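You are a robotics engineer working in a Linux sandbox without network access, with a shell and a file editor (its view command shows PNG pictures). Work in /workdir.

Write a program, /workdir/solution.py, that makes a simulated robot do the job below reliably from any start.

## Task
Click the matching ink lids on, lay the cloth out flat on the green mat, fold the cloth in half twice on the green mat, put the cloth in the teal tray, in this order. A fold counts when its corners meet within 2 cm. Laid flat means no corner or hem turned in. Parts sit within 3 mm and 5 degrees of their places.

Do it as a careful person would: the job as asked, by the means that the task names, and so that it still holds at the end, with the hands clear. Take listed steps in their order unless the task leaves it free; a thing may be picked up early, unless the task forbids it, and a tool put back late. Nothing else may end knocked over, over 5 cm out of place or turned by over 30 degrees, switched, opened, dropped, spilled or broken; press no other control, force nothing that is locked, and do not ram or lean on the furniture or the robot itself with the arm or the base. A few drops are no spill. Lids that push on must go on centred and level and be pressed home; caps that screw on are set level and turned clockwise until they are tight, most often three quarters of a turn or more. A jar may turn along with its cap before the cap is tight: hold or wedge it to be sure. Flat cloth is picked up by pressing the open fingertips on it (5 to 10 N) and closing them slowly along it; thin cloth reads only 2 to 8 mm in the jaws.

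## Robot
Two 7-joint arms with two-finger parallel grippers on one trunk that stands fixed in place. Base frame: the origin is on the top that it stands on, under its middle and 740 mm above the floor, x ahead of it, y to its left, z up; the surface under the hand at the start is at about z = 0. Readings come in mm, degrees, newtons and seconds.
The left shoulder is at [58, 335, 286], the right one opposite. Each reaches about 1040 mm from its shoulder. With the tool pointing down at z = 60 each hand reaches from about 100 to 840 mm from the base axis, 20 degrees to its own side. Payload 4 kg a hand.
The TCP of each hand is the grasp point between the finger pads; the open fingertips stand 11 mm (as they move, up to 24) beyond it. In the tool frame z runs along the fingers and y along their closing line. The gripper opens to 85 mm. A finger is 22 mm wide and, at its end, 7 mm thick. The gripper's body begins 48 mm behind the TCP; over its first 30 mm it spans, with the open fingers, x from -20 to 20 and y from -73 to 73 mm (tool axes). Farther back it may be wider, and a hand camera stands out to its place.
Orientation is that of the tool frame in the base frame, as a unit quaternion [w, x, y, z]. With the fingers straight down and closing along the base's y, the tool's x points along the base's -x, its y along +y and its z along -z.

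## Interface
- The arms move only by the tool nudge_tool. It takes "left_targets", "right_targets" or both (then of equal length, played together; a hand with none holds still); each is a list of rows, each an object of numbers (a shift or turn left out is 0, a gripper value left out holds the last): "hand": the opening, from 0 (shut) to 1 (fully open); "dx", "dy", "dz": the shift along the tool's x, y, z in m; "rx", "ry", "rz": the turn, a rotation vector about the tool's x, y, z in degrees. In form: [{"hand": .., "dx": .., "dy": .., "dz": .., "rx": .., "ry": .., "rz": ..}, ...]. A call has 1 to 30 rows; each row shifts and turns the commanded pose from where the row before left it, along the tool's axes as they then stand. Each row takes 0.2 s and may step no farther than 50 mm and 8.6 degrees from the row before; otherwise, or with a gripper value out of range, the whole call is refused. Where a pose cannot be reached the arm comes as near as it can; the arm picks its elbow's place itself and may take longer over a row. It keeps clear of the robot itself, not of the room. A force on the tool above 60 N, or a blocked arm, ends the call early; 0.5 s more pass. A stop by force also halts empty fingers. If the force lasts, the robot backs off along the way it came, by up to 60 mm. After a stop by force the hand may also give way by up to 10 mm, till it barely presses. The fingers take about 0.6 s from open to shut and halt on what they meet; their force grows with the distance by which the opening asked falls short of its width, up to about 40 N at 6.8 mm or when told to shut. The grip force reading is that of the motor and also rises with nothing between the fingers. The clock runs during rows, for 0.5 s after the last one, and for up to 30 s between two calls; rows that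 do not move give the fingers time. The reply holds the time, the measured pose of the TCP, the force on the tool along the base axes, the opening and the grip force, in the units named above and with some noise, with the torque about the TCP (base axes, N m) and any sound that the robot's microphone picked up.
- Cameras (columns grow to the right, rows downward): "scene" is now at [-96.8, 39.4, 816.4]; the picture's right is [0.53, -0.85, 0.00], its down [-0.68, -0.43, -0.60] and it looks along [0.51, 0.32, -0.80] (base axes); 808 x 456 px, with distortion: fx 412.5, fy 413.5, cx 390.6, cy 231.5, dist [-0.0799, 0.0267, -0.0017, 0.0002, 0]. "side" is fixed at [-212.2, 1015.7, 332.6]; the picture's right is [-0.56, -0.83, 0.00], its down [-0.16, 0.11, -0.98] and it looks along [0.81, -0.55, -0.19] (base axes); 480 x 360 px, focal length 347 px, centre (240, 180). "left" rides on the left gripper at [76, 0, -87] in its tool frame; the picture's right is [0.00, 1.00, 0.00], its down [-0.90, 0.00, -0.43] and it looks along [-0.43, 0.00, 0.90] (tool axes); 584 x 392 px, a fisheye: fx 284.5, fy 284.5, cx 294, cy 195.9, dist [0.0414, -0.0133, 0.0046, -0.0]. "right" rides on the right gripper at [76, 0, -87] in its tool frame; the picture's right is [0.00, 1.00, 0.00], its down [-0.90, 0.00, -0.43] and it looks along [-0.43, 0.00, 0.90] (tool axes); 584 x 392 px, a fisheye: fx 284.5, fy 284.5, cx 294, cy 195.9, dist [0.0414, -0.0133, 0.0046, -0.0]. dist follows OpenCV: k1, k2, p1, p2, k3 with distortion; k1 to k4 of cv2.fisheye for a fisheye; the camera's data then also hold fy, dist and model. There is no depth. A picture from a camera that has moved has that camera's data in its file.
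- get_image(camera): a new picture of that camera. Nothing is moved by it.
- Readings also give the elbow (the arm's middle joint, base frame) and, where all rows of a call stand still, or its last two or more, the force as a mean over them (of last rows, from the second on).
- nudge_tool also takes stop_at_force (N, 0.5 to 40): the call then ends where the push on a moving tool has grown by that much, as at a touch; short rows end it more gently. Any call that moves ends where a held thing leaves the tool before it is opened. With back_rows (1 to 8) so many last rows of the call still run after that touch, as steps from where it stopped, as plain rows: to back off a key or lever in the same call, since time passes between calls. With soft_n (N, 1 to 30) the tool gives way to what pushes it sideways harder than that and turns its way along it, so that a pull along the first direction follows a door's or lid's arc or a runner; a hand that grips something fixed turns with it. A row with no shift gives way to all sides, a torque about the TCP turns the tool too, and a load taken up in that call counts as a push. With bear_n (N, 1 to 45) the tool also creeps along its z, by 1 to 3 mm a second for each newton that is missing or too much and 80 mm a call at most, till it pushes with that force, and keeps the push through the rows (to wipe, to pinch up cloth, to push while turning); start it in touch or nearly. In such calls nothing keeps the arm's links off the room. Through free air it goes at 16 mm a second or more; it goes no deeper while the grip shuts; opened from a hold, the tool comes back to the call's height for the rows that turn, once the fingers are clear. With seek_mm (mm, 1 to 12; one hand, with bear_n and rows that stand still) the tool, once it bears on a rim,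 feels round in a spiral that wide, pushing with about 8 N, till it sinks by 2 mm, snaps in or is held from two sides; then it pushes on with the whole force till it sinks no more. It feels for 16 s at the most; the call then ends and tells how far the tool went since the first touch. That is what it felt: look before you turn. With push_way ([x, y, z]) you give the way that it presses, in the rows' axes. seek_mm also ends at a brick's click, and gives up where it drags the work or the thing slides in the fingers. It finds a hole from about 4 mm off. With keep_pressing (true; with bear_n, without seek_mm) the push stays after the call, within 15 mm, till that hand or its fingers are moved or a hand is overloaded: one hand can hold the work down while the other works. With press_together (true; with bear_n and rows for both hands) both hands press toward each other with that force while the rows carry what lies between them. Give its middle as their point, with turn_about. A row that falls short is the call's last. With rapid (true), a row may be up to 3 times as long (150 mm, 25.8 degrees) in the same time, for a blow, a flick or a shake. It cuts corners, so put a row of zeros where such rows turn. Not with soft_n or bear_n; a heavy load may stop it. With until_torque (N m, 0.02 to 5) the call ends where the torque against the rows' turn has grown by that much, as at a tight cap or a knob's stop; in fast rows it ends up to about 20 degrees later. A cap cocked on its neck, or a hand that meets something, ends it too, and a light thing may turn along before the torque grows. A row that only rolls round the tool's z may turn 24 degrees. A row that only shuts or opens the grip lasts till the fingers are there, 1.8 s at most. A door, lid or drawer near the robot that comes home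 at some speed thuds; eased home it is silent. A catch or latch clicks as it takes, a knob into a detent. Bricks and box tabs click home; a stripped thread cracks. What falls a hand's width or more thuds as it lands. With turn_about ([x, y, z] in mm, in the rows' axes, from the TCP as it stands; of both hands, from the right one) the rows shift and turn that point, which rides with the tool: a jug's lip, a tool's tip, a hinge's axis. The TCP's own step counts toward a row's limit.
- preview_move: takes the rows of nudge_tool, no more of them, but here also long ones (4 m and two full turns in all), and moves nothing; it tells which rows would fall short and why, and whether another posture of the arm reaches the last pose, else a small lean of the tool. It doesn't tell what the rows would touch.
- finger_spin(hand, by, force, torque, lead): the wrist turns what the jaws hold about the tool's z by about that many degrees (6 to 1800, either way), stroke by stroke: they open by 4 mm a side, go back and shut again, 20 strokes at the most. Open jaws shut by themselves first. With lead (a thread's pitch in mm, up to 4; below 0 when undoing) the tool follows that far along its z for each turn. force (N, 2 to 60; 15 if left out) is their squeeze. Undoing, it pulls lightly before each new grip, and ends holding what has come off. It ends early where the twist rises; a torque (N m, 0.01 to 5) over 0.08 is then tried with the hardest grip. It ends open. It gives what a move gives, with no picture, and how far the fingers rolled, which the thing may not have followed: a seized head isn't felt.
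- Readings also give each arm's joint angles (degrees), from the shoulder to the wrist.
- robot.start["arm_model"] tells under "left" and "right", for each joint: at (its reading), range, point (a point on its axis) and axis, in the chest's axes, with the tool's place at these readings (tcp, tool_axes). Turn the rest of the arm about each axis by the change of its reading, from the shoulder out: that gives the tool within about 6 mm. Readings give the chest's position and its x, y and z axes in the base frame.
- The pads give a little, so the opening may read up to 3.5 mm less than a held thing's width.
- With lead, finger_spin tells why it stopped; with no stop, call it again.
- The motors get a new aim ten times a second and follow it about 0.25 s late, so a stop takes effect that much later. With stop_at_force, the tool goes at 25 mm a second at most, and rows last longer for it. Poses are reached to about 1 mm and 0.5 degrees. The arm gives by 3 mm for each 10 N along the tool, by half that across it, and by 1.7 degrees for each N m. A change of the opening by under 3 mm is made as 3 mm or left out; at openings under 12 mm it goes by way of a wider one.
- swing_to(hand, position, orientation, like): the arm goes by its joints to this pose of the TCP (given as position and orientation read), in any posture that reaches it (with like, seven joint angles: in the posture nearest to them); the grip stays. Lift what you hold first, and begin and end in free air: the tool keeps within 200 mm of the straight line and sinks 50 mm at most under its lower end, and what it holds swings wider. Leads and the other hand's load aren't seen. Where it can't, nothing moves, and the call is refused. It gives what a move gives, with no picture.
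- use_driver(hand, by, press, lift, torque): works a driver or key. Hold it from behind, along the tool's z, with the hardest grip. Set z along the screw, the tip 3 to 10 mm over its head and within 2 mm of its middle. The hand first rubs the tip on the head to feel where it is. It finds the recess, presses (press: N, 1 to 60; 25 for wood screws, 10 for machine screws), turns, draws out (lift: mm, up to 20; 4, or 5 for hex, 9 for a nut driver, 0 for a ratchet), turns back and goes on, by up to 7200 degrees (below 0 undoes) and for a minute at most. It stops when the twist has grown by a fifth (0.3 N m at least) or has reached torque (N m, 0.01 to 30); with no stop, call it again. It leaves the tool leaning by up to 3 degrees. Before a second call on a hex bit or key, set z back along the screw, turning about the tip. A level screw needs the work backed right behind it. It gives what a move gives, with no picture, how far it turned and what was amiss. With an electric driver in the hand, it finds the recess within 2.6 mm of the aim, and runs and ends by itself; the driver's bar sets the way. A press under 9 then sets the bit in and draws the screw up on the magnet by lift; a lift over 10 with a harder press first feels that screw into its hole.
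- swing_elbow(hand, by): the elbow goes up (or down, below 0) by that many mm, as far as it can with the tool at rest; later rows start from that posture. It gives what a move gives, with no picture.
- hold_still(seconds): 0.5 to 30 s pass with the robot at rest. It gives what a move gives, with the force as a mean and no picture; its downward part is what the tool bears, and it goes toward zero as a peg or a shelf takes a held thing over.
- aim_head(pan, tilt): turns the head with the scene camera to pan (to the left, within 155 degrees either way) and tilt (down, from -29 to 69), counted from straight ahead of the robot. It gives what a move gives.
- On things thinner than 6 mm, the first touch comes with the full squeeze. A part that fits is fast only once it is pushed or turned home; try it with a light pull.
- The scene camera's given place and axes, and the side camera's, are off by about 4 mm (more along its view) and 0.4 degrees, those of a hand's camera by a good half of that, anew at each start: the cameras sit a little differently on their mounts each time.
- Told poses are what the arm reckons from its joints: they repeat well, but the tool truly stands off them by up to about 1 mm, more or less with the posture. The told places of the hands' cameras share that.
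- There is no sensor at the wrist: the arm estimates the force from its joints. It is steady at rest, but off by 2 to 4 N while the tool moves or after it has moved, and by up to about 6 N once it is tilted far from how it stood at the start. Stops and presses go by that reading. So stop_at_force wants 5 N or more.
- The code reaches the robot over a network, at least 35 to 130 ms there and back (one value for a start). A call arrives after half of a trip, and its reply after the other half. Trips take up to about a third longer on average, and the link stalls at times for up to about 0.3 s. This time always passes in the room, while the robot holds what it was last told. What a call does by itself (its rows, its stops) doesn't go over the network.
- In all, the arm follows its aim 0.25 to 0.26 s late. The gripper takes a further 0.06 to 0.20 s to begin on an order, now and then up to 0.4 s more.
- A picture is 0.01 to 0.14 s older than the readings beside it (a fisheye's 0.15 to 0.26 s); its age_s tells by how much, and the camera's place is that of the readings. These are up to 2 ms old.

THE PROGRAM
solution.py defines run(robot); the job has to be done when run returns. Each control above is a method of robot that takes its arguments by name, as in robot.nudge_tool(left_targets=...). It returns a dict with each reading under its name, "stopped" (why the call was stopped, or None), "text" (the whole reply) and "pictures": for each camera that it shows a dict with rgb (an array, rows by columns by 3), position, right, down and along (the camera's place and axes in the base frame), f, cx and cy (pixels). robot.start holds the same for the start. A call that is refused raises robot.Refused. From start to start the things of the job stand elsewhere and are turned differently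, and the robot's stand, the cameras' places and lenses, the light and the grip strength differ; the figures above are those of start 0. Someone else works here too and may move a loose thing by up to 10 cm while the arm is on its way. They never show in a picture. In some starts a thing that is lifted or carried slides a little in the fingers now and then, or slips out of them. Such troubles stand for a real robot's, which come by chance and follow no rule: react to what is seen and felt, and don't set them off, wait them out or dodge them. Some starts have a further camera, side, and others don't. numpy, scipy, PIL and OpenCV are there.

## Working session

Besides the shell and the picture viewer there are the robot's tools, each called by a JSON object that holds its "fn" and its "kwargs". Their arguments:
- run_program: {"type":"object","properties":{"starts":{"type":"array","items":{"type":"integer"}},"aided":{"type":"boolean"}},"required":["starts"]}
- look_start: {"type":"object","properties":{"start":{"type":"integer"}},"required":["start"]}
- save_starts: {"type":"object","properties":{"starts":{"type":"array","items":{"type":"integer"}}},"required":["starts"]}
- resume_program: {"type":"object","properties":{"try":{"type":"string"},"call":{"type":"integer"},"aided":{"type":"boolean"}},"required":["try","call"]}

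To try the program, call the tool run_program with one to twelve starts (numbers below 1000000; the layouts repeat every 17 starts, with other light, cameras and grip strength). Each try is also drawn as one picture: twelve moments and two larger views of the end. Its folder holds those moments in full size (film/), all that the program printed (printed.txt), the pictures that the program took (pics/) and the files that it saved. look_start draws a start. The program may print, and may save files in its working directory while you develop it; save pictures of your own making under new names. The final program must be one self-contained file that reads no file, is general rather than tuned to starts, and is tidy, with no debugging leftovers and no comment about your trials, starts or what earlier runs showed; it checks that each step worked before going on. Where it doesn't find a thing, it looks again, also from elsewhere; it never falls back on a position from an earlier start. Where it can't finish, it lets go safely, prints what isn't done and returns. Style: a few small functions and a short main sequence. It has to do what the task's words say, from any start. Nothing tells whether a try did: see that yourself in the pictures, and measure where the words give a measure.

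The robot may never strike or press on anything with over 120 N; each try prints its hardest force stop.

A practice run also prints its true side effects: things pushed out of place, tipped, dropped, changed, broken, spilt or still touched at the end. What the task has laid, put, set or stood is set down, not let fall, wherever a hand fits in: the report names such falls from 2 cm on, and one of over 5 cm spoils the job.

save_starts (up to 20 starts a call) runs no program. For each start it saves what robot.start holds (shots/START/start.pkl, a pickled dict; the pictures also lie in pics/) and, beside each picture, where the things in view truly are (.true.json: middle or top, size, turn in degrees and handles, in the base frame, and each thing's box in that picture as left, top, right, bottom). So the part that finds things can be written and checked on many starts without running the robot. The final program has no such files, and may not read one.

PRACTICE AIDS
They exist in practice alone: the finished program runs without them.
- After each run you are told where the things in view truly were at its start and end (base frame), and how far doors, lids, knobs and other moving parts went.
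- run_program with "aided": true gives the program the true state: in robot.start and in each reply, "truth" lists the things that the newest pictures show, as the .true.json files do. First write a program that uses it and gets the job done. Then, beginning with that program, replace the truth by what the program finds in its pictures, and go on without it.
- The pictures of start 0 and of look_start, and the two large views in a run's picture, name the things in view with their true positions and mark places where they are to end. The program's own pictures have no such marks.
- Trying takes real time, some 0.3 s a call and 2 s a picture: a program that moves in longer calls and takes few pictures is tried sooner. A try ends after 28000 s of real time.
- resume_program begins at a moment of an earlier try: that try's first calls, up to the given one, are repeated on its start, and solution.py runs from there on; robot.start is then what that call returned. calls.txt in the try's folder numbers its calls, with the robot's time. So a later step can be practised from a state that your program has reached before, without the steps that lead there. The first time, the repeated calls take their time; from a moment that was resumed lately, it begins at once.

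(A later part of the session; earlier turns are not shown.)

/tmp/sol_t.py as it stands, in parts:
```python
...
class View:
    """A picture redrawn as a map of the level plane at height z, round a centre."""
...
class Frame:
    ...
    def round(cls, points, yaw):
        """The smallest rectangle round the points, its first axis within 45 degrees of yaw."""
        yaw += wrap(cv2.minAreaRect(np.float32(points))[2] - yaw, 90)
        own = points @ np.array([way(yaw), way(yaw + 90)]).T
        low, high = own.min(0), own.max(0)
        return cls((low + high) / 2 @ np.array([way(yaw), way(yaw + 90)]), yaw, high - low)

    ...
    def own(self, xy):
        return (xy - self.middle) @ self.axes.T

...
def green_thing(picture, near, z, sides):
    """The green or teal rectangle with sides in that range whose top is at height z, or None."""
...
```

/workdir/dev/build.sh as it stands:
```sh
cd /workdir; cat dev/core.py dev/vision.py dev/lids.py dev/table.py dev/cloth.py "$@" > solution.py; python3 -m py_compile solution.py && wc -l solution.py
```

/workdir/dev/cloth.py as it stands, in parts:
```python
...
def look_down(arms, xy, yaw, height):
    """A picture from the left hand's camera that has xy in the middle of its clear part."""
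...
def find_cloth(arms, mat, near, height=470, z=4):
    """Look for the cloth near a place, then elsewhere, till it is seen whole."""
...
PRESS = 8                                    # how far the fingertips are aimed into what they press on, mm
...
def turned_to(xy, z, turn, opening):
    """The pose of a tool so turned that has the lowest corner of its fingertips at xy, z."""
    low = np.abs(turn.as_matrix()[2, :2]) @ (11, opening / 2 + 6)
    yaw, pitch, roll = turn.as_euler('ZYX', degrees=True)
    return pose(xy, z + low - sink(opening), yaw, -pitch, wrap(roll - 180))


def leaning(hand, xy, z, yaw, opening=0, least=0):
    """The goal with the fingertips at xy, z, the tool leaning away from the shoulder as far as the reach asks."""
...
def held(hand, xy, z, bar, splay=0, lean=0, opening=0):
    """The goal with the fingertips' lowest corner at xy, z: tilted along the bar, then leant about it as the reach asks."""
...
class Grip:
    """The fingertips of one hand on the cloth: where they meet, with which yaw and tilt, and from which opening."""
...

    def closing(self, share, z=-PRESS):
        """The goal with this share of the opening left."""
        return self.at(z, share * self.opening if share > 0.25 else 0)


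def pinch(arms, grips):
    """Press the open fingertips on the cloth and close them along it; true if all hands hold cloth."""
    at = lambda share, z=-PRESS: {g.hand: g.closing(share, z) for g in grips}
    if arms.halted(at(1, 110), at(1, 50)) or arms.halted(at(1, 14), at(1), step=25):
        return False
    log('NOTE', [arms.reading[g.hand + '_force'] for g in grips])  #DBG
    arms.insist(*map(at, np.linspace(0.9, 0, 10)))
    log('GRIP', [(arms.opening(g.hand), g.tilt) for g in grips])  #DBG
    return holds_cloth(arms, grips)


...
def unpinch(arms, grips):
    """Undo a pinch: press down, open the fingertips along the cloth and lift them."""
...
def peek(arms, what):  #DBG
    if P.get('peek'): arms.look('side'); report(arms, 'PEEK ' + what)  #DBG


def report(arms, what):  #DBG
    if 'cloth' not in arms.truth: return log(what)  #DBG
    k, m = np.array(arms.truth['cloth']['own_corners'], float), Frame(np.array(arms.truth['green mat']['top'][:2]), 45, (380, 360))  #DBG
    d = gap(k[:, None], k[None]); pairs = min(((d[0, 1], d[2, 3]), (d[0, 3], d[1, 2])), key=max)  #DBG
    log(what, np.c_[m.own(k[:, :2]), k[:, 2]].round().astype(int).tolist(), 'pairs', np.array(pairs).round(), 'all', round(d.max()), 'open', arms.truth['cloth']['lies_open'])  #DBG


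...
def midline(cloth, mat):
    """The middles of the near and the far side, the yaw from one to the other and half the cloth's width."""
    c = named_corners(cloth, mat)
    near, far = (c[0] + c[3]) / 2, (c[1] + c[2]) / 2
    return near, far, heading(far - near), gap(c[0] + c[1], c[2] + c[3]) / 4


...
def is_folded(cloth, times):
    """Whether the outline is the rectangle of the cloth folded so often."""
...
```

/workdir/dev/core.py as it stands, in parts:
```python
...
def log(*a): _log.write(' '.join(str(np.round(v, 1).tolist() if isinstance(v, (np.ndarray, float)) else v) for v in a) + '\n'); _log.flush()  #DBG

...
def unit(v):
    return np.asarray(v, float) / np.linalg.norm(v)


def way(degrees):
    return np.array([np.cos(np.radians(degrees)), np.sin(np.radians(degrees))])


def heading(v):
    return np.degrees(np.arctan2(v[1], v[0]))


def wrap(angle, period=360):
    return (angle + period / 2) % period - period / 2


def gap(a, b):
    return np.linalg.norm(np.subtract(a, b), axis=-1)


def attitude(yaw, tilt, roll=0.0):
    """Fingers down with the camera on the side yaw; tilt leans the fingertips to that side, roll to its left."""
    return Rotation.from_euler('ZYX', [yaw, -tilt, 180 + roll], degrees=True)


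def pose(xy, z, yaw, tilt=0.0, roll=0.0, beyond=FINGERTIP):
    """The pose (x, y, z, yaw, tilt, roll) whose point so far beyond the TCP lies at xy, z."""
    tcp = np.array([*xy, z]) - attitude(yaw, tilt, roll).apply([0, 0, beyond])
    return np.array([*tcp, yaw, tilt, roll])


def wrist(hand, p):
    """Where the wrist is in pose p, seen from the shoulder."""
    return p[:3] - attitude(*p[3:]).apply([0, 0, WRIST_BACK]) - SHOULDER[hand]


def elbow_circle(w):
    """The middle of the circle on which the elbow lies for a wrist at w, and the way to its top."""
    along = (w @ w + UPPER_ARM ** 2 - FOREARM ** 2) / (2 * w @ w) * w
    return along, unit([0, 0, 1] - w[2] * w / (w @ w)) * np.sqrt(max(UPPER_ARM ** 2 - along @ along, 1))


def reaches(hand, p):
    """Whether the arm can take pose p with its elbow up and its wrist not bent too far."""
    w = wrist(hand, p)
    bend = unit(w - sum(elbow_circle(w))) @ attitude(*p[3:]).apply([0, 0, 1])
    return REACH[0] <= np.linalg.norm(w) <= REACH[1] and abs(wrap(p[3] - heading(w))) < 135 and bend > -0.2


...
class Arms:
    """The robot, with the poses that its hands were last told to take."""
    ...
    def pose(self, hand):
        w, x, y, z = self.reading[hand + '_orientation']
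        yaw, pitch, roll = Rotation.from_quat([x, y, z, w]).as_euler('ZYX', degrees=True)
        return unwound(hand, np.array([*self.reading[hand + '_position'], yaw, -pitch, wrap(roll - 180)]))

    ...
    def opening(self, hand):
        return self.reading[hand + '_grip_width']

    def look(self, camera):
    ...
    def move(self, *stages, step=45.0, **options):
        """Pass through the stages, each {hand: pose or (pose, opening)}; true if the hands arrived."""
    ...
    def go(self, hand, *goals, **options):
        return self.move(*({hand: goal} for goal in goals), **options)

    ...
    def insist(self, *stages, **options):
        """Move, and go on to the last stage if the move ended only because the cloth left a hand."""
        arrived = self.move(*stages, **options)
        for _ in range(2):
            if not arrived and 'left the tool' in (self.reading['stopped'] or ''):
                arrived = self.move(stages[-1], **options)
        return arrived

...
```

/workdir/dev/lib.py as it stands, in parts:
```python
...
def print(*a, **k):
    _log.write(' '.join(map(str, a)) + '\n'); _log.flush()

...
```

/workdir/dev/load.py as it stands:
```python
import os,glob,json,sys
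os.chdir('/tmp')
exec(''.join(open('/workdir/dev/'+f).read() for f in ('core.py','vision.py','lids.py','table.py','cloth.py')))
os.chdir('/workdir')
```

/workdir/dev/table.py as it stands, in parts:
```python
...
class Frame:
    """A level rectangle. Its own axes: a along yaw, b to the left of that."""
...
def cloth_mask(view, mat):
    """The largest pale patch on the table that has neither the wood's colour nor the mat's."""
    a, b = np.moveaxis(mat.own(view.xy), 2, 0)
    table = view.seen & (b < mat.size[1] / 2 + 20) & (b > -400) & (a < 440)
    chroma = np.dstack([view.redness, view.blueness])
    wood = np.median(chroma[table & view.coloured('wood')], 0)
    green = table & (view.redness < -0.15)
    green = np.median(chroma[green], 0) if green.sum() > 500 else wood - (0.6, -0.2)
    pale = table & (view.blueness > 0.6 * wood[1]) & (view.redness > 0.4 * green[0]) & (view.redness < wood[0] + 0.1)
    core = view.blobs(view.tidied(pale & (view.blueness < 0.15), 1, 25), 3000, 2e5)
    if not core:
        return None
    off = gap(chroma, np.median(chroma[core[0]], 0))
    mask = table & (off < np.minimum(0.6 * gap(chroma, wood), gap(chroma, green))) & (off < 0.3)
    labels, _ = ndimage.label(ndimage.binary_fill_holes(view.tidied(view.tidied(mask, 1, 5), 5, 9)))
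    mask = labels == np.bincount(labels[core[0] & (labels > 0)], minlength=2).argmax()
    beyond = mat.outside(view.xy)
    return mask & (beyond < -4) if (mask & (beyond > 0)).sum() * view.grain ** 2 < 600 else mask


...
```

```bash
cd /workdir; cat dev/lids.py
```

```text
# ---------------------------------------------------------------- the ink lids

COLOURS = ('red', 'green', 'blue')
LID = ((39, 0), (39, 16))                    # outlines as squares: side and height, mm
PAD = ((39, 10), (39, 17), (29, 25.5))
LID_ON_PAD = ((39, 10), (39, 33))
BLOCK = (190, 56)
PAD_PITCH = 65
PAD_RISE = 17                                # a seated lid is this much higher than a lying one


class Ink:
    """The places of the pads and of the loose lids, by colour."""

    def __init__(self, pads, lids):
        self.pads, self.lids = pads, lids
        first, last = max(combinations(pads.values(), 2), key=lambda ends: gap(*ends))
        self.middle, self.yaw = (first + last) / 2, heading(last - first)

    def from_block(self, points):
        """How far points lie outside the block, in mm; below 0 on it."""
        over = np.abs((points - self.middle) @ np.array([way(self.yaw), way(self.yaw + 90)]).T) - (95, 28)
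        return over.max(-1)

    def room(self, points, colour):
        """How near the points come to the block or to a lid of another colour."""
        others = [gap(points, xy).min() - 24 for c, xy in self.lids.items() if c != colour]
        return min([self.from_block(points).min(), *others])


def colour_spots(view, colour):
    """The middle of each patch of an ink colour, and how clearly it shows the dark rim of a pad."""
    lines = cv2.morphologyEx(np.log(view.rgb.max(2) + 4), cv2.MORPH_BLACKHAT, view.disc(11))
    patches = view.blobs(view.tidied(view.tidied(view.coloured(colour), 1, 3), 7, 13), 450, 4200)
    inner = lambda middle: gap(view.xy, middle) < 17
    middles = [view.xy[patch].mean(0) for patch in patches]
    return [(middle, np.percentile(lines[inner(middle)], 92)) for middle in middles]


def row_misfit(spots):
    """How far three spots are from being the row of pads, in mm."""
    first, middle, last = min(((a, b, c) for i in range(3) for a, b, c in [np.roll(spots, i, 0)]),
                              key=lambda r: gap((r[0] + r[2]) / 2, r[1]))
    return gap((first + last) / 2, middle) + abs(gap(first, last) - 2 * PAD_PITCH) / 2


def ink_things(picture, z=17):
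    """The pads and lids that a picture shows, or None if it doesn't show the row of pads."""
    view = View(picture, (450, 350), 400, z, 1.5)
    spots = [colour_spots(view, colour) for colour in COLOURS]
    cost = lambda three: row_misfit([s[0] for s in three]) - 10 * min(sum(s[1] for s in three), 1)
    pads = min(product(*spots), key=cost, default=None)
    if pads is None or row_misfit([s[0] for s in pads]) > 14:
        return None
    lids = {colour: min((s for s in found if s is not pad), key=lambda s: gap(s[0], pad[0]))[0]
            for colour, found, pad in zip(COLOURS, spots, pads) if len(found) > 1}
    return Ink({colour: pad[0] for colour, pad in zip(COLOURS, pads)}, lids)


def fit_square(picture, colour, near, shape):
    """Place and yaw of the thing of this colour and shape that a close picture shows near a place."""
    view = View(picture, near, 60, shape[-1][1], 1.0)
    patches = view.blobs(view.tidied(view.coloured(colour), 7, 9), 500, 4200)
    if not patches:
        return None
    patch = view.inside(view.xy[min(patches, key=lambda p: gap(view.xy[p].mean(0), near))]) > -0.5
    other = np.any([view.coloured(name) for name in HUES if name != colour], 0)
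    votes = patch * 1.0 - (other & ~patch) - 0.15 * ~patch

    def cover(p):
        corners = [view.drawn(rectangle(p[:2], p[2], side, side), z) for side, z in shape]
        return np.clip(view.inside(np.vstack(corners)) / 1.5 + 0.5, 0, 1)

    loss = lambda p: -(cover(p) * votes).sum()
    start = min((np.r_[view.xy[patch].mean(0), yaw] for yaw in range(0, 90, 10)), key=loss)
    best = optimize.minimize(loss, start, method='Nelder-Mead', options={
        'initial_simplex': start + np.vstack([np.zeros(3), np.diag([3, 3, 6])]), 'xatol': 0.1, 'fatol': 0.2}).x
    covered = cover(best) > 0.5
    fit_square.q = ((covered & patch).sum() / covered.sum(), (covered & patch).sum() / patch.sum(), view.seen[covered].mean())  #DBG
    log('   fit', colour, best, np.round(fit_square.q, 2).tolist())  #DBG
    whole = view.seen[covered].mean() > 0.97 and (covered & patch).sum() > 0.5 * covered.sum()
    return (best[:2], best[2]) if whole else None


def find_ink(arms, colour=None):
    """Look for the pads, and for the lid of a colour, from one place after another."""
    found = None
    for xy, z, yaw in (((450, 420), 260, 20), ((470, 300), 280, -10), ((400, 480), 230, 50)):
        arms.go(L, raised(arms.aim[L], 130), pose(xy, z, yaw))
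        for camera in ('scene', L):
            ink = ink_things(arms.look(camera))
            log('   ink', ink and (np.round(list(ink.pads.values())).tolist(), {c: np.round(v).tolist() for c, v in ink.lids.items()}))  #DBG
            if ink and colour in (None, *ink.lids):
                return ink
            found = ink or found
    if not found:
        raise Trouble('the ink pads cannot be found')
    return found


def raised(p, z):
    return np.array([*p[:2], max(p[2], z), *p[3:]])


def lid_pose(xy, rise, yaw, tilt):
    """The pose of a hand that holds a lid whose foot is at the height rise."""
    return pose(xy, rise + 10 + 11 * abs(np.sin(np.radians(tilt))), yaw, tilt, beyond=15)


def lid_grasp(ink, colour, xy, yaws):
    """The yaw at the lid, the yaw at its pad and the tilt for both: in reach, with room for the fingers."""
    options = []
    for yaw, pad_yaw in product(yaws, (ink.yaw, ink.yaw + 180)):
        fingers = np.vstack([rectangle(xy + side * way(yaw + 90), yaw, 22, 9) for side in (-31, 31)])
        tilt = next((t for t in range(0, -36, -1) if reaches(L, lid_pose(xy, 0, yaw, t))
                     and reaches(L, lid_pose(ink.pads[colour], PAD_RISE, pad_yaw, t))), None)
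        if tilt is not None:
            tight = max(0, 5 - ink.room(fingers, colour))
            options.append((3 * tight - tilt + 0.05 * (abs(wrap(yaw - 20)) + abs(wrap(pad_yaw - 20))), yaw, pad_yaw, tilt))
    if not options:
        raise Trouble(f'the {colour} lid lies out of reach')
    return min(options)[1:]


def close_look(arms, colour, shape, xy, yaw, tilt):
    """Hover short of a place and fit the square thing there, from a second spot if need be."""
    for back, aside in ((42, 0), (30, 20), (55, -20)):
        if not arms.go(L, lid_pose(xy - back * way(yaw) + aside * way(yaw + 90), 45, yaw, tilt)):
            raise Trouble(f'the hand was stopped near the {colour} lid or pad')
        found = fit_square(arms.look(L), colour, xy, shape)
        if found:
            return found
    raise Trouble(f'the {colour} lid or pad is no longer where it was')


def pick_lid(arms, ink, colour):
    """Take the lid by two sides; returns the yaw and tilt with which it goes on its pad."""
    xy = ink.lids.get(colour, ink.pads[colour])
    rise = 20 if ink.from_block(xy) < -5 else 0
    shape = [(side, z + rise) for side, z in LID]
    yaw, _, tilt = lid_grasp(ink, colour, xy, [heading(xy - SHOULDER[L][:2])])
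    arms.go(L, (lid_pose(xy, 90, yaw, tilt), 52))
    for _ in range(4):
        seen, turn = close_look(arms, colour, shape, xy, yaw, tilt)
        better, pad_yaw, tilt = lid_grasp(ink, colour, seen, turn + 90 * np.arange(4))
        steady = gap(seen, xy) < 8 and abs(wrap(better - yaw)) < 8
        xy, yaw = seen, better
        if steady:
            break
    arms.go(L, lid_pose(xy, rise + 24, yaw, tilt))
    if not arms.go(L, lid_pose(xy, rise, yaw, tilt), step=5, stop_at_force=9):
        arms.go(L, arms.aim[L] + [0, 0, 2, 0, 0, 0])
    arms.go(L, (arms.aim[L], 0))
    if not holds_lid(arms):
        raise Trouble(f'the {colour} lid was missed')
    return pad_yaw, tilt


def holds_lid(arms):
    return 35 < arms.opening(L) < 43


def carry_lid(arms, xy, yaw, tilt):
    """Carry the lid low, just clear of the other things."""
    above = lid_pose(xy, 45, yaw, tilt)
    arms.go(L, raised(arms.aim[L], above[2]), above, step=30)
    if not holds_lid(arms):
        raise Trouble('a lid slipped from the fingers')


def press_lid(arms, xy, yaw, tilt):
    """Lower the lid onto its pad, feel for the fit and press; true if it clicked home."""
    arms.go(L, lid_pose(xy, 38, yaw, tilt), lid_pose(xy, PAD_RISE + 13, yaw, tilt), step=15)
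    arms.heard = ''
    arms.go(L, lid_pose(xy, PAD_RISE - 3, yaw, tilt), step=2, stop_at_force=6)
    downward = attitude(yaw, tilt).inv().apply([0, 0, -1]).tolist()
    entered = lambda: arms.pose(L)[2] < lid_pose(xy, PAD_RISE + 5, yaw, tilt)[2]
    plain, seek = {}, {'seek_mm': 6}
    for manner in (plain, seek, plain) if entered() or 'snap' in arms.heard else (seek, plain):
        arms.nudge({L: [{}] * 8}, bear_n=20, push_way=downward, **manner)
        arms.ease(L)
        if 'snap' in arms.heard:
            return True
    return False


def set_lid_aside(arms, ink, colour, yaw, tilt):
    """Put the lid down on a free spot beside the block, where it settles level."""
    spots = [ink.middle + a * way(ink.yaw) + b * way(ink.yaw + 90) for a in (0, -50, 50) for b in (-75, 75)]
    spot = max(spots, key=lambda xy: (reaches(L, lid_pose(xy, 0, yaw, tilt)), wrap(heading(xy - ink.middle) - 45) > 0,
                                      ink.room(xy[None], colour)))
    carry_lid(arms, spot, yaw, tilt)
    arms.go(L, lid_pose(spot, 0, yaw, tilt), step=5, stop_at_force=6)


def put_lid_on(arms, colour):
    ink = find_ink(arms, colour)
    yaw, tilt = pick_lid(arms, ink, colour)
    pad = ink.pads[colour]
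    try:
        for _ in range(2):
            carry_lid(arms, pad - 42 * way(yaw), yaw, tilt)
            pad, turn = close_look(arms, colour, PAD, pad, yaw, tilt)
            yaw += wrap(turn - yaw, 90)
            if holds_lid(arms) and press_lid(arms, pad, yaw, tilt):
                return
        raise Trouble(f'the {colour} lid did not click')
    except Trouble:
        if holds_lid(arms):
            set_lid_aside(arms, ink, colour, yaw, tilt)
        raise


def let_go_of_lid(arms):
    arms.go(L, (arms.aim[L], 54))
    arms.go(L, raised(arms.aim[L], 100))


def put_lids_on(arms):
    for colour in COLOURS:
        for tries_left in range(5, -1, -1):
            try:
                put_lid_on(arms, colour)
                break
            except Trouble as trouble:
                log('TROUBLE', trouble)  #DBG
                if not tries_left:
                    raise
            finally:
                let_go_of_lid(arms)
    return find_ink(arms)
```

```bash
cd /workdir; sed -i 's/^PRESS = 8 .*/PRESS = {L: 9, R: 14}                        # how far the fingertips are aimed into what they press on, mm/' dev/cloth.py
python3 - <<'E'
s=open('/workdir/dev/cloth.py').read()
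s=s.replace('''    def closing(self, share, z=-PRESS):
        """The goal with this share of the opening left."""
        return self.at(z, share * self.opening if share > 0.25 else 0)''','''    def closing(self, share, z=None):
        """The goal with this share of the opening left, pressing unless a height is given."""
        return self.at(z or -PRESS[self.hand], share * self.opening if share > 0.25 else 0)''')
s=s.replace("at = lambda share, z=-PRESS:","at = lambda share, z=None:")
open('/workdir/dev/cloth.py','w').write(s)
s=open('/workdir/dev/table.py').read()
s=s.replace("(b < mat.size[1] / 2 + 20)","(b < mat.size[1] / 2 + 20)")
open('/workdir/dev/table.py','w').write(s)
E
cat > dev/w3.py <<'E'


P = dict(peek=True, in1R=20, in1L=14)
def fold_first(arms, mat, cloth):
    near, far, yaw, half = midline(cloth, mat)
    grips = [Grip(R, near + P['in1R'] * way(yaw), yaw), Grip(L, far - P['in1L'] * way(yaw), yaw)]
    span, drop, end = gap(grips[0].xy, grips[1].xy), half - 25, 37 - mat.size[0] / 2
    b = 252 - 14 - span / 2

    def at(a, z, turn=90, least=0, opening=0, b=b):
        bar = mat.yaw + turn
        return {hand: leaning(hand, mat.at(a, b) + side * span / 2 * way(bar), z, bar, opening, least)
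                for hand, side in ((R, -1), (L, 1))}

    if not pinch(arms, grips):
        return unpinch(arms, grips)
    arms.insist({g.hand: g.at(drop + 35) for g in grips}, step=30)
    peek(arms, 'up')
    arms.insist(at(-30, drop + 35, 30, b=b/3), at(-30, drop + 35, 60, b=2*b/3), at(end + drop + 22, drop + 25), step=30)
    peek(arms, 'hang1')  #DBG
    arms.insist(at(end + drop + 15, drop + 8), at(end + drop - 25, drop - 10), at(end + 45, 50, least=30),
                at(end + 10, 16, least=45), at(end, 8, least=45), step=16)
    arms.insist(at(end, 8, least=45, opening=18))
    arms.insist(at(end - 22, 30, least=45, opening=18), at(end - 22, 120, least=30, opening=18), step=15)

def run(robot):
    arms = Arms(robot); arms.look('scene')
    mat = Frame(np.array(arms.truth['green mat']['top'][:2]), 45, (380, 360))
    cloth = find_cloth(arms, mat, mat.middle)
    report(arms, 'STAGE')
    fold_first(arms, mat, cloth)
    look_down(arms, mat.at(-90, 130), mat.yaw, 400)
    report(arms, 'STAGE STRIP'); arms.look('side')
E
bash dev/build.sh dev/w3.py
```

```text
1148 solution.py
```

{"fn": "resume_program", "kwargs": {"try": "057_start8", "call": 43, "aided": true}}

```text
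start 8: the program ran to its end; ended at 149 s after 16 calls; force stops 0; side effects: none; picture: runs/084_start8/film.png
truly, at the start (base frame, mm): ink pad block middle [417.0, 302.0, 13.0], turned -133.0 degrees; red ink pad lid middle [298.0, 323.0, 8.0], turned 101.0 degrees; green ink pad lid middle [417.0, 412.0, 8.0], turned 107.0 degrees; blue ink pad lid middle [339.0, 392.0, 8.0], turned -154.0 degrees; cloth middle [592.0, 162.0, 18.0], its own corners [[632.0, 98.0, 1.0], [537.0, 74.0, 1.0], [471.0, 209.0, 1.0], [685.0, 295.0, 20.0]], 32% lying open; green mat top [677.0, 500.0, 2.0], turned -135.0 degrees; cloth tray top [893.0, 745.0, 4.0], turned -135.0 degrees
truly, at the end (base frame, mm): ink pad block middle [417.0, 302.0, 13.0], turned -133.0 degrees; red ink pad lid middle [298.0, 323.0, 8.0], turned 101.0 degrees; green ink pad lid middle [417.0, 412.0, 8.0], turned 107.0 degrees; blue ink pad lid middle [339.0, 392.0, 8.0], turned -154.0 degrees; cloth middle [546.0, 512.0, 4.0], its own corners [[510.0, 666.0, -3.0], [690.0, 462.0, 9.0], [689.0, 455.0, 5.0], [506.0, 660.0, -4.0]], 50% lying open; green mat top [677.0, 500.0, 2.0], turned -135.0 degrees; cloth tray top [893.0, 745.0, 4.0], turned -135.0 degrees
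```

```bash
cd /workdir; python3 dev/seq.py 360 084; tail -5 runs/084*/calls.txt | cut -c1-150
```

```text
STAGE [[109,-154,3],[-159,-153,7],[-165,159,3],[109,163,3]] pairs [268.0,274.0] all 416 open 1.0
NOTE [[-2.1,-6.5,15.1],[-5.4,-1.3,13.8]]
GRIP [(5.5,(34.0)),(2.3,(2.0))]
PEEK up [[112,-5,26],[-160,-4,26],[-165,1,32],[107,-3,29]] pairs [6.0,10.0] all 278 open 0.1
PEEK hang1 [[11,243,12],[4,-29,31],[-4,-31,26],[8,240,15]] pairs [4.0,9.0] all 274 open 0.1
STAGE STRIP [[-1,235,-3],[-18,-36,9],[-23,-40,5],[-8,234,-4]] pairs [7.0,8.0] all 277 open 0.5
55 140.9 s nudge_tool
56 144.9 s nudge_tool
57 149.3 s nudge_tool
58 149.3 s get_image
59 149.4 s get_image
```

View /tmp/a.png

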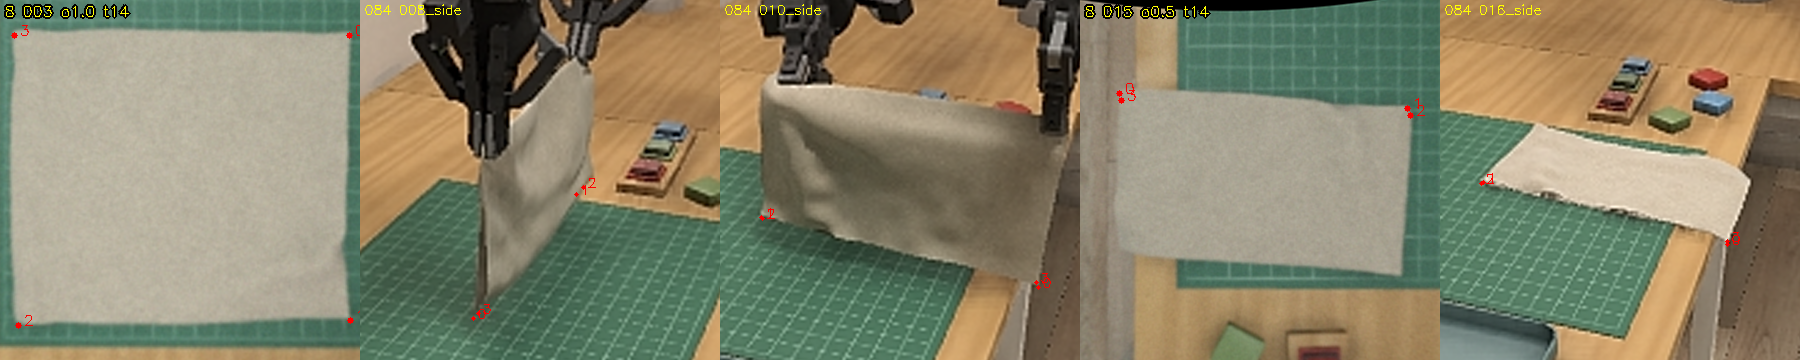

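```bash
cd /workdir; cat > /tmp/t.py <<'E'
exec(open('/workdir/dev/load.py').read())
import pickle,glob
st=pickle.load(open(glob.glob('/workdir/shots/8/start.pkl')[0],'rb'))
for j in st['arm_model']['left']['joints'] if isinstance(st['arm_model']['left'],dict) and 'joints' in st['arm_model']['left'] else st['arm_model']['left']: print(j)
mat=Frame(np.array([677.,500.]),45,(380,360))
for splay in (0,15,25,35):
  for lean,b,z in ((-90,224,0),(-80,224,0),(-70,224,0),(0,100,120),(45,-20,10)):
    turn = Rotation.from_rotvec(np.r_[way(45), 0] * -lean, degrees=True) * attitude(45, splay)
    p=turned_to(mat.at(-70,b),z,turn,0); w=wrist(L,p)
    print(splay,lean,p.round(),round(np.linalg.norm(w)),round(unit(w - sum(elbow_circle(w))) @ attitude(*p[3:]).apply([0, 0, 1]),2),reaches(L,p), mat.own(p[:2]).round())
E
python3 /tmp/t.py
```

```text
at
range
point
axis
slides
tcp
tool_axes
0 -90 [486. 592.   6.  45.  -0.  90.] 706 -0.5 False [-70. 200.]
0 -80 [486. 592.  10.  45.  -0.  80.] 682 -0.34 False [-70. 200.]
0 -70 [485. 593.  14.  45.  -0.  70.] 657 -0.18 True [-70. 201.]
0 0 [557. 521. 144.  45.  -0.   0.] 558 0.51 True [-70. 100.]
0 45 [630. 448.  31.  45.  -0. -45.] 497 0.69 True [-70.  -3.]
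15 -90 [481. 588.   6.  30.   0.  90.] 643 -0.26 False [-76. 201.]
15 -80 [481. 588.  10.  30.   3.  80.] 617 -0.11 True [-76. 201.]
15 -70 [480. 589.  15.  31.   5.  71.] 589 0.06 True [-76. 202.]
15 0 [552. 517. 146.  45.  15.   0.] 482 0.79 True [-76. 100.]
15 45 [626. 444.  33.  56.  11. -46.] 416 0.77 True [-76.  -4.]
25 -90 [477. 586.   6.  20.  -0.  90.] 597 -0.14 True [-80. 202.]
25 -80 [477. 587.  10.  20.   4.  81.] 570 0.01 True [-80. 203.]
25 -70 [476. 587.  15.  21.   8.  72.] 542 0.17 True [-80. 204.]
25 0 [550. 514. 146.  45.  25.   0.] 432 0.91 True [-80. 100.]
25 45 [624. 440.  33.  63.  17. -48.] 370 0.7 True [-80.  -5.]
35 -90 [473. 585.   6.  10.   0.  90.] 549 -0.05 True [-84. 204.]
35 -80 [473. 585.  10.  10.   6.  82.] 523 0.09 True [-84. 205.]
35 -70 [472. 586.  15.  12.  11.  73.] 495 0.23 True [-84. 206.]
35 0 [547. 511. 146.  45.  35.   0.] 384 0.94 True [-84. 100.]
35 45 [622. 436.  33.  71.  24. -51.] 336 0.54 True [-84.  -6.]
```

```bash
cd /workdir; sed -i 's/((-90,224,0),(-80,224,0),(-70,224,0),(0,100,120),(45,-20,10))/((90,224,0),(80,224,0),(70,224,0),(0,100,120),(-45,-20,10))/; s/^for j in st.*/print(st["arm_model"]["left"]["range"])/' /tmp/t.py; python3 /tmp/t.py
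```

```text
[[-175.0, 175.0], [-126.0, 126.0], [-175.0, 175.0], [2.0, 145.0], [-175.0, 175.0], [-117.0, 117.0], [-175.0, 175.0]]
0 90 [452. 626.   6.  45.  -0. -90.] 608 -0.17 True [-70. 248.]
0 80 [452. 626.  10.  45.  -0. -80.] 581 -0.01 True [-70. 248.]
0 70 [453. 625.  14.  45.  -0. -70.] 556 0.16 True [-70. 247.]
0 0 [557. 521. 144.  45.  -0.   0.] 558 0.51 True [-70. 100.]
0 -45 [654. 424.  31.  45.  -0.  45.] 754 -0.51 False [-70. -37.]
15 90 [448. 621.   6.  60.  -0. -90.] 536 -0.03 True [-76. 247.]
15 80 [449. 621.  10.  60.   3. -80.] 507 0.13 True [-76. 247.]
15 70 [449. 620.  15.  59.   5. -71.] 479 0.29 True [-76. 246.]
15 0 [552. 517. 146.  45.  15.   0.] 482 0.79 True [-76. 100.]
15 -45 [649. 420.  33.  34.  11.  46.] 696 -0.08 True [-76. -36.]
25 90 [447. 617.   6.  70.  -0. -90.] 488 0.01 True [-80. 246.]
25 80 [447. 617.  10.  70.   4. -81.] 458 0.16 True [-80. 245.]
25 70 [447. 616.  15.  69.   8. -72.] 429 0.31 True [-80. 244.]
25 0 [550. 514. 146.  45.  25.   0.] 432 0.91 True [-80. 100.]
25 -45 [645. 418.  33.  27.  17.  48.] 655 0.12 True [-80. -35.]
35 90 [445. 613.   6.  80.  -0. -90.] 442 -0.02 True [-84. 244.]
35 80 [446. 613.  10.  80.   6. -82.] 411 0.12 True [-84. 243.]
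35 70 [446. 612.  15.  78.  11. -73.] 381 0.24 True [-84. 242.]
35 0 [547. 511. 146.  45.  35.   0.] 384 0.94 True [-84. 100.]
35 -45 [642. 417.  33.  19.  24.  51.] 614 0.26 True [-84. -34.]
```

```bash
cd /workdir; cat > dev/w4.py <<'E'


P = dict(peek=True)
def edgewise(xy, z, bar, lean, opening=0, splay=15):
    turn = Rotation.from_rotvec(np.r_[way(bar), 0] * -lean, degrees=True) * attitude(bar, splay)
    yaw, pitch, roll = turn.as_euler('ZYX', degrees=True)
    return pose(xy, z, yaw, -pitch, wrap(roll - 180)), opening

def run(robot):
    arms = Arms(robot); arms.look('scene')
    mat = Frame(np.array(arms.truth['green mat']['top'][:2]), 45, (380, 360))
    k = np.array(arms.truth['cloth']['own_corners'], float)[:, :2]
    k = k[np.argsort(mat.own(k)[:, 1])]
    right, left = k[:2].mean(0), k[2:].mean(0)
    bar = heading(left - right) - 90
    inset = P.get('inset', 60)
    end = left - inset * way(bar)
    depth = mat.own(end)[1] - 225
    start, goal = end - depth * way(bar + 90), right - inset * way(bar) + 0.8 * depth * way(bar + 90)
    log('NOTE', mat.own(start), mat.own(goal), depth, bar)
    out = way(bar + 90)
    arms.go(L, edgewise(start + 50 * out, 150, bar, 40, 46), edgewise(start + 45 * out, 40, bar, 85, 46), edgewise(start + 40 * out, 0, bar, 85, 46))
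    arms.go(L, edgewise(start, 0, bar, 85, 46), step=10, stop_at_force=8)
    arms.look(L); peek(arms, 'open')
    arms.go(L, *(edgewise(start, 0, bar, 85, o) for o in (35, 25, 15, 0, 0)))
    log('GRIP', arms.opening(L))
    arms.look(L); peek(arms, 'shut')
    def at(t, opening=0):
        c = np.cos(np.radians(t)); s = np.sin(np.radians(t))
        return {L: edgewise((start + goal) / 2 + (start - goal) / 2 * c, t / 180 * 18 + 100 * s, bar, 85 - t * 130 / 180, opening)}
    arms.insist(*map(at, range(15, 61, 15)), step=18); peek(arms, '60')
    arms.insist(*map(at, range(75, 121, 15)), step=18); peek(arms, '120')
    arms.insist(*map(at, range(135, 181, 15)), step=18); peek(arms, '180')
    arms.insist(at(180, 18))
    arms.insist({L: edgewise(goal - 25 * out, 22, bar, -45, 18)}, {L: edgewise(goal - 30 * out, 120, bar, -30, 18)}, step=15)
    look_down(arms, mat.at(-90, 40), mat.yaw, 330)
    report(arms, 'STAGE PACKET'); arms.look('side')
E
bash dev/build.sh dev/w4.py
```

```text
1152 solution.py
```

{"fn": "resume_program", "kwargs": {"try": "084_start8", "call": 57, "aided": true}}

```text
start 8: the program ran to its end; ended at 174 s after 20 calls; force stops 0; side effects: none; picture: runs/085_start8/film.png
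truly, at the start (base frame, mm): ink pad block middle [417.0, 302.0, 13.0], turned -133.0 degrees; red ink pad lid middle [298.0, 323.0, 8.0], turned 101.0 degrees; green ink pad lid middle [417.0, 412.0, 8.0], turned 107.0 degrees; blue ink pad lid middle [339.0, 392.0, 8.0], turned -154.0 degrees; cloth middle [592.0, 162.0, 18.0], its own corners [[632.0, 98.0, 1.0], [537.0, 74.0, 1.0], [471.0, 209.0, 1.0], [685.0, 295.0, 20.0]], 32% lying open; green mat top [677.0, 500.0, 2.0], turned -135.0 degrees; cloth tray top [893.0, 745.0, 4.0], turned -135.0 degrees
truly, at the end (base frame, mm): ink pad block middle [417.0, 302.0, 13.0], turned -133.0 degrees; red ink pad lid middle [298.0, 323.0, 8.0], turned 101.0 degrees; green ink pad lid middle [417.0, 412.0, 8.0], turned 107.0 degrees; blue ink pad lid middle [339.0, 392.0, 8.0], turned -154.0 degrees; cloth middle [595.0, 457.0, 7.0], its own corners [[698.0, 455.0, 6.0], [691.0, 462.0, 4.0], [690.0, 456.0, 3.0], [689.0, 456.0, 11.0]], 27% lying open; green mat top [677.0, 500.0, 2.0], turned -135.0 degrees; cloth tray top [893.0, 745.0, 4.0], turned -135.0 degrees
```

```bash
cd /workdir; python3 dev/seq.py 360 085; tail -3 runs/085*/calls.txt | cut -c1-150
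```

```text
NOTE [-64.9,225.0] [-79.8,-24.0] 13.3 41.6
PEEK open [[-1,235,-3],[-18,-36,9],[-23,-40,5],[-8,234,-4]] pairs [7.0,8.0] all 277 open 0.5
GRIP 2.3
PEEK shut [[0,236,-1],[-18,-35,9],[-23,-40,5],[-8,235,-2]] pairs [9.0,8.0] all 277 open 0.5
PEEK 60 [[-29,199,74],[-18,-35,9],[-23,-40,5],[-41,202,77]] pairs [13.0,8.0] all 253 open 0.4
PEEK 120 [[-13,25,107],[-18,-35,9],[-23,-40,5],[-21,30,106]] pairs [9.0,8.0] all 123 open 0.3
PEEK 180 [[-18,-45,14],[-17,-37,6],[-23,-40,4],[-25,-40,15]] pairs [9.0,7.0] all 13 open 0.3
STAGE PACKET [[-17,-47,6],[-17,-37,4],[-22,-40,3],[-23,-40,11]] pairs [10.0,8.0] all 10 open 0.3
75 174.1 s nudge_tool
76 174.1 s get_image
77 174.2 s get_image
```

View /tmp/a.png

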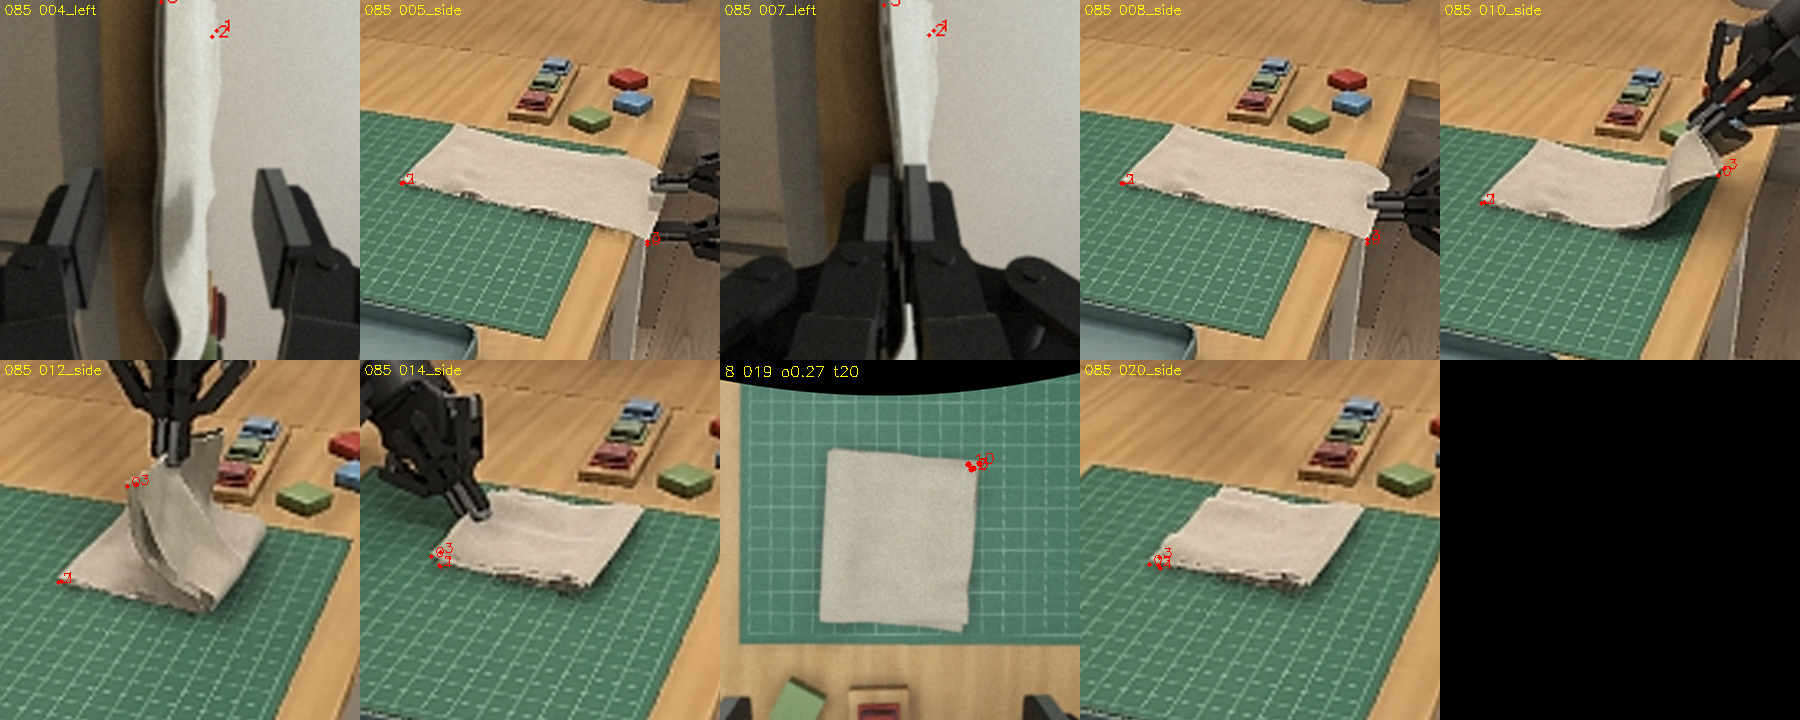

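```bash
cd /workdir; cp dev/cloth.py dev/cloth_085.py; cat > /tmp/t.py <<'E'
exec(open('/workdir/dev/load.py').read())
import pickle,glob,re
def table_edge(picture, mat):
    view = View(picture, mat.at(0, 200), 220, 0, 1.0)
    across = np.arange(8, 120) + mat.size[1] / 2
    places = np.array([[mat.at(a, b) for a in range(-120, 121, 10)] for b in across])
    colour = np.median(view.at(view.blueness - view.redness, places), axis=1)
    return across[np.argmax(colour[6:] - colour[:-6]) + 3], np.max(colour[6:] - colour[:-6]), np.sort(colour[6:] - colour[:-6])[-12]
for d in sorted(glob.glob('runs/082_*')+glob.glob('runs/057_*')):
    f=sorted(glob.glob(d+'/look*left.pkl'))[1]
    pic,truth,rd=pickle.load(open(f,'rb'))
    mat=green_thing(pic,way(45)*850,2,(300,460))
    if mat is None: print(d,'none'); continue
    t=Frame(np.array(truth['green mat']['top'][:2]),45,(380,360))
    e=table_edge(pic,mat)
    print(d,np.round(e,2),t.own(mat.at(-80,e[0])).round(1),round(mat.yaw,1),mat.size.round())
E
python3 /tmp/t.py 2>&1 | grep -v green
```

```text
runs/057_start0 [2.1907e+02 1.4000e-01 4.0000e-02] [-77.1 221.9] 45.0 [372. 352.]
runs/057_start1 [2.1678e+02 1.6000e-01 4.0000e-02] [-82.1 211.8] 45.0 [373. 354.]
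runs/057_start10 [2.1748e+02 1.4000e-01 3.0000e-02] [-77.8 220.3] 45.0 [373. 355.]
runs/057_start11 [2.1948e+02 1.4000e-01 4.0000e-02] [-78.5 220.9] 45.0 [375. 355.]
runs/057_start2 [2.1939e+02 1.7000e-01 3.0000e-02] [-79.1 218.9] 44.7 [377. 357.]
runs/057_start3 [2.1907e+02 6.0000e-02 2.0000e-02] [-81.4 218.4] 45.0 [371. 352.]
runs/057_start4 [2.2019e+02 1.6000e-01 4.0000e-02] [-77.1 222.3] 45.0 [375. 356.]
runs/057_start5 [2.1919e+02 1.8000e-01 4.0000e-02] [-77.8 219.9] 45.0 [376. 356.]
runs/057_start6 [2.2132e+02 1.6000e-01 4.0000e-02] [-86.3 220.8] 45.3 [378. 359.]
runs/057_start7 [2.2007e+02 1.7000e-01 4.0000e-02] [-79.2 221.5] 45.0 [373. 352.]
runs/057_start8 [2.2119e+02 1.7000e-01 4.0000e-02] [-75.7 221.9] 45.0 [375. 356.]
runs/057_start9 [2.2378e+02 7.0000e-02 3.0000e-02] [-77.8 223.1] 45.0 [373. 354.]
runs/082_start0 [2.1878e+02 1.6000e-01 2.0000e-02] [-76.4 219.5] 45.0 [373. 354.]
runs/082_start1 [2.1732e+02 1.7000e-01 4.0000e-02] [-79.3 214.7] 44.7 [375. 353.]
runs/082_start10 [2.1948e+02 1.4000e-01 4.0000e-02] [-77.1 220.9] 45.0 [375. 355.]
runs/082_start11 [2.1882e+02 1.6000e-01 4.0000e-02] [-80.2 218.8] 45.4 [373. 354.]
runs/082_start2 [2.1957e+02 1.8000e-01 4.0000e-02] [-78.9 217.4] 44.7 [376. 357.]
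runs/082_start3 [2.1836e+02 8.0000e-02 2.0000e-02] [-80.6 218.4] 45.0 [372. 351.]
runs/082_start4 [2.1919e+02 1.7000e-01 4.0000e-02] [-78.5 218.5] 45.0 [375. 356.]
runs/082_start5 [2.1919e+02 1.8000e-01 3.0000e-02] [-76.4 221.3] 45.0 [376. 356.]
runs/082_start6 [2.2161e+02 1.5000e-01 5.0000e-02] [-82.8 223.7] 45.0 [378. 359.]
runs/082_start7 [2.1907e+02 1.7000e-01 3.0000e-02] [-77.1 220.5] 45.0 [372. 352.]
runs/082_start8 [2.2119e+02 1.8000e-01 4.0000e-02] [-75.  220.5] 45.0 [376. 356.]
runs/082_start9 [2.2178e+02 7.0000e-02 3.0000e-02] [-78.5 222.5] 45.0 [375. 354.]
```

```bash
cd /workdir; cat > dev/w5.py <<'E'


P = dict(peek=True, in1R=20, in1L=14)
def fold_first(arms, mat, cloth):
    near, far, yaw, half = midline(cloth, mat)
    grips = [Grip(R, near + P['in1R'] * way(yaw), yaw, 38), Grip(L, far - P['in1L'] * way(yaw), yaw, 10)]
    drop, hem = half - 25, 25 - mat.size[1] / 2
    here = mat.own((near + far) / 2)[1]
    at = lambda b, z, lean=0, opening=0: {g.hand: held(g.hand, g.xy + (b - here) * way(yaw + 90), z, yaw, g.tilt, lean, opening) for g in grips}
    if not pinch(arms, grips):
        return unpinch(arms, grips)
    arms.insist(at(here, drop + 35), at(hem - 22, drop + 25), step=30)
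    peek(arms, 'hang1')  #DBG
    arms.insist(at(hem - 15, drop + 8), at(hem + 25, drop - 10, 10), at(hem + drop - 45, 50, 25), at(hem + drop - 10, 16, 35), at(hem + drop, 8, 35), step=16)
    peek(arms, 'down')  #DBG
    arms.insist(at(hem + drop, 8, 35, 18))
    arms.insist(at(hem + drop + 18, 30, 35, 18), at(hem + drop + 18, 120, 10, 18), step=15)

def take_crease(arms, xy, bar):
    at = lambda z, opening: {L: held(L, xy, z, bar, 0, 15, opening)}
    arms.move(*(at(z, 44) for z in (110, 40, 5)), step=25)
    arms.insist(*(at(z, opening) for z, opening in ((5, 36), (5, 28), (6, 20), (7, 0), (7, 0))))
    log('GRIP', arms.opening(L))  #DBG
    return arms.opening(L) > 1

def tow(arms, start, hitch, bar, goal, z):
    own = start.own(hitch)
    back = -own * (start.size @ start.size / 12) / (own @ own)
    first, last, length = start.at(*back), goal.at(*back), gap(own, back)
    ahead, turn = heading(hitch - first), goal.yaw - start.yaw
    pull = np.clip(wrap(heading(last - first) - ahead), min(turn, 0), max(turn, 0))
    log('NOTE tow', ahead - 45, turn, pull, length, gap(first, last))
    at = lambda pivot, t: {L: held(L, pivot + length * way(ahead + t), z, bar + t, 0, 15)}
    arms.insist(*(at(first, t) for t in np.linspace(0, pull, 5)), step=20); peek(arms, 'tow1')
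    arms.insist(at(last, pull), step=20); peek(arms, 'tow2')
    arms.insist(*(at(last, t) for t in np.linspace(pull, turn, 5)), step=20); peek(arms, 'tow3')
    return last + length * way(ahead + turn), bar + turn

def run(robot):
    arms = Arms(robot); arms.look('scene')
    mat = Frame(np.array(arms.truth['green mat']['top'][:2]), 45, (380, 360))
    cloth = find_cloth(arms, mat, mat.middle)
    report(arms, 'STAGE')
    fold_first(arms, mat, cloth)
    strip = find_cloth(arms, mat, mat.at(-30, -80), 400, 6)
    report(arms, 'STAGE STRIP'); is_folded(strip, 1)
    f = Frame.round(strip.outline, mat.yaw)
    hitch = f.at(f.size[0] / 2 - 22, f.size[1] / 2 - 8)
    take_crease(arms, hitch, f.yaw)
    xy, bar = tow(arms, f, hitch, f.yaw, Frame(mat.at(-60, 246 - f.size[0] / 2), mat.yaw + 90, f.size), 10)
    arms.insist({L: held(L, xy, 10, bar, 0, 15, 20)})
    arms.insist({L: held(L, xy - 10 * way(bar - 90), 40, bar, 0, 15, 20)}, {L: held(L, xy, 120, bar, 0, 15, 20)}, step=15)
    look_down(arms, mat.at(-60, 130), mat.yaw, 400)
    report(arms, 'STAGE TOWED'); arms.look('side')
E
bash dev/build.sh dev/w5.py
```

```text
1169 solution.py
```

{"fn": "resume_program", "kwargs": {"try": "057_start8", "call": 43, "aided": true}}

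```text
start 8: the program ran to its end; ended at 165 s after 27 calls; force stops 0; side effects: none; picture: runs/086_start8/film.png
truly, at the start (base frame, mm): ink pad block middle [417.0, 302.0, 13.0], turned -133.0 degrees; red ink pad lid middle [298.0, 323.0, 8.0], turned 101.0 degrees; green ink pad lid middle [417.0, 412.0, 8.0], turned 107.0 degrees; blue ink pad lid middle [339.0, 392.0, 8.0], turned -154.0 degrees; cloth middle [592.0, 162.0, 18.0], its own corners [[632.0, 98.0, 1.0], [537.0, 74.0, 1.0], [471.0, 209.0, 1.0], [685.0, 295.0, 20.0]], 32% lying open; green mat top [677.0, 500.0, 2.0], turned -135.0 degrees; cloth tray top [893.0, 745.0, 4.0], turned -135.0 degrees
truly, at the end (base frame, mm): ink pad block middle [417.0, 302.0, 13.0], turned -133.0 degrees; red ink pad lid middle [298.0, 323.0, 8.0], turned 101.0 degrees; green ink pad lid middle [417.0, 412.0, 8.0], turned 107.0 degrees; blue ink pad lid middle [339.0, 392.0, 8.0], turned -154.0 degrees; cloth middle [536.0, 542.0, 4.0], its own corners [[517.0, 679.0, -27.0], [667.0, 472.0, 8.0], [664.0, 464.0, 4.0], [518.0, 676.0, -26.0]], 43% lying open; green mat top [677.0, 500.0, 2.0], turned -135.0 degrees; cloth tray top [893.0, 745.0, 4.0], turned -135.0 degrees
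```

```bash
cd /workdir; python3 dev/seq.py 360 086; grep VERDICT runs/086*/log.txt
```

```text
STAGE [[109,-154,3],[-159,-153,7],[-165,159,3],[109,163,3]] pairs [268.0,274.0] all 416 open 1.0
NOTE [[-2.7,-7.3,16.5],[-1.5,-0.5,13.7]]
GRIP [(2.3,(38.0)),(5.1,(10.0))]
PEEK hang1 [[115,-209,22],[-158,-197,15],[-162,-190,22],[111,-194,21]] pairs [15.0,10.0] all 278 open 0.1
PEEK down [[117,-163,5],[-158,-173,10],[-161,-166,5],[114,-158,3]] pairs [7.0,8.0] all 277 open 0.5
STAGE STRIP [[116,-164,5],[-158,-173,10],[-161,-166,5],[114,-158,3]] pairs [7.0,8.0] all 276 open 0.5
GRIP 2.0
NOTE tow 33.5 88.4 41.3 202.1 184.3
PEEK tow1 [[93,-15,5],[-117,-194,9],[-124,-190,4],[89,-17,3]] pairs [5.0,10.0] all 279 open 0.5
PEEK tow2 [[136,158,5],[-62,-32,9],[-69,-30,5],[132,156,3]] pairs [5.0,9.0] all 278 open 0.5
PEEK tow3 [[3,249,-21],[-28,-13,8],[-35,-16,4],[2,245,-19]] pairs [4.0,9.0] all 269 open 0.4
STAGE TOWED [[13,240,-27],[-27,-13,8],[-35,-16,4],[12,237,-26]] pairs [3.0,9.0] all 262 open 0.4
VERDICT 1 [159.2, 272.7, 158.1, 275.8] [3.2, -2.3, 2.1, 0.8] 3.5 -1.4 51.7
```

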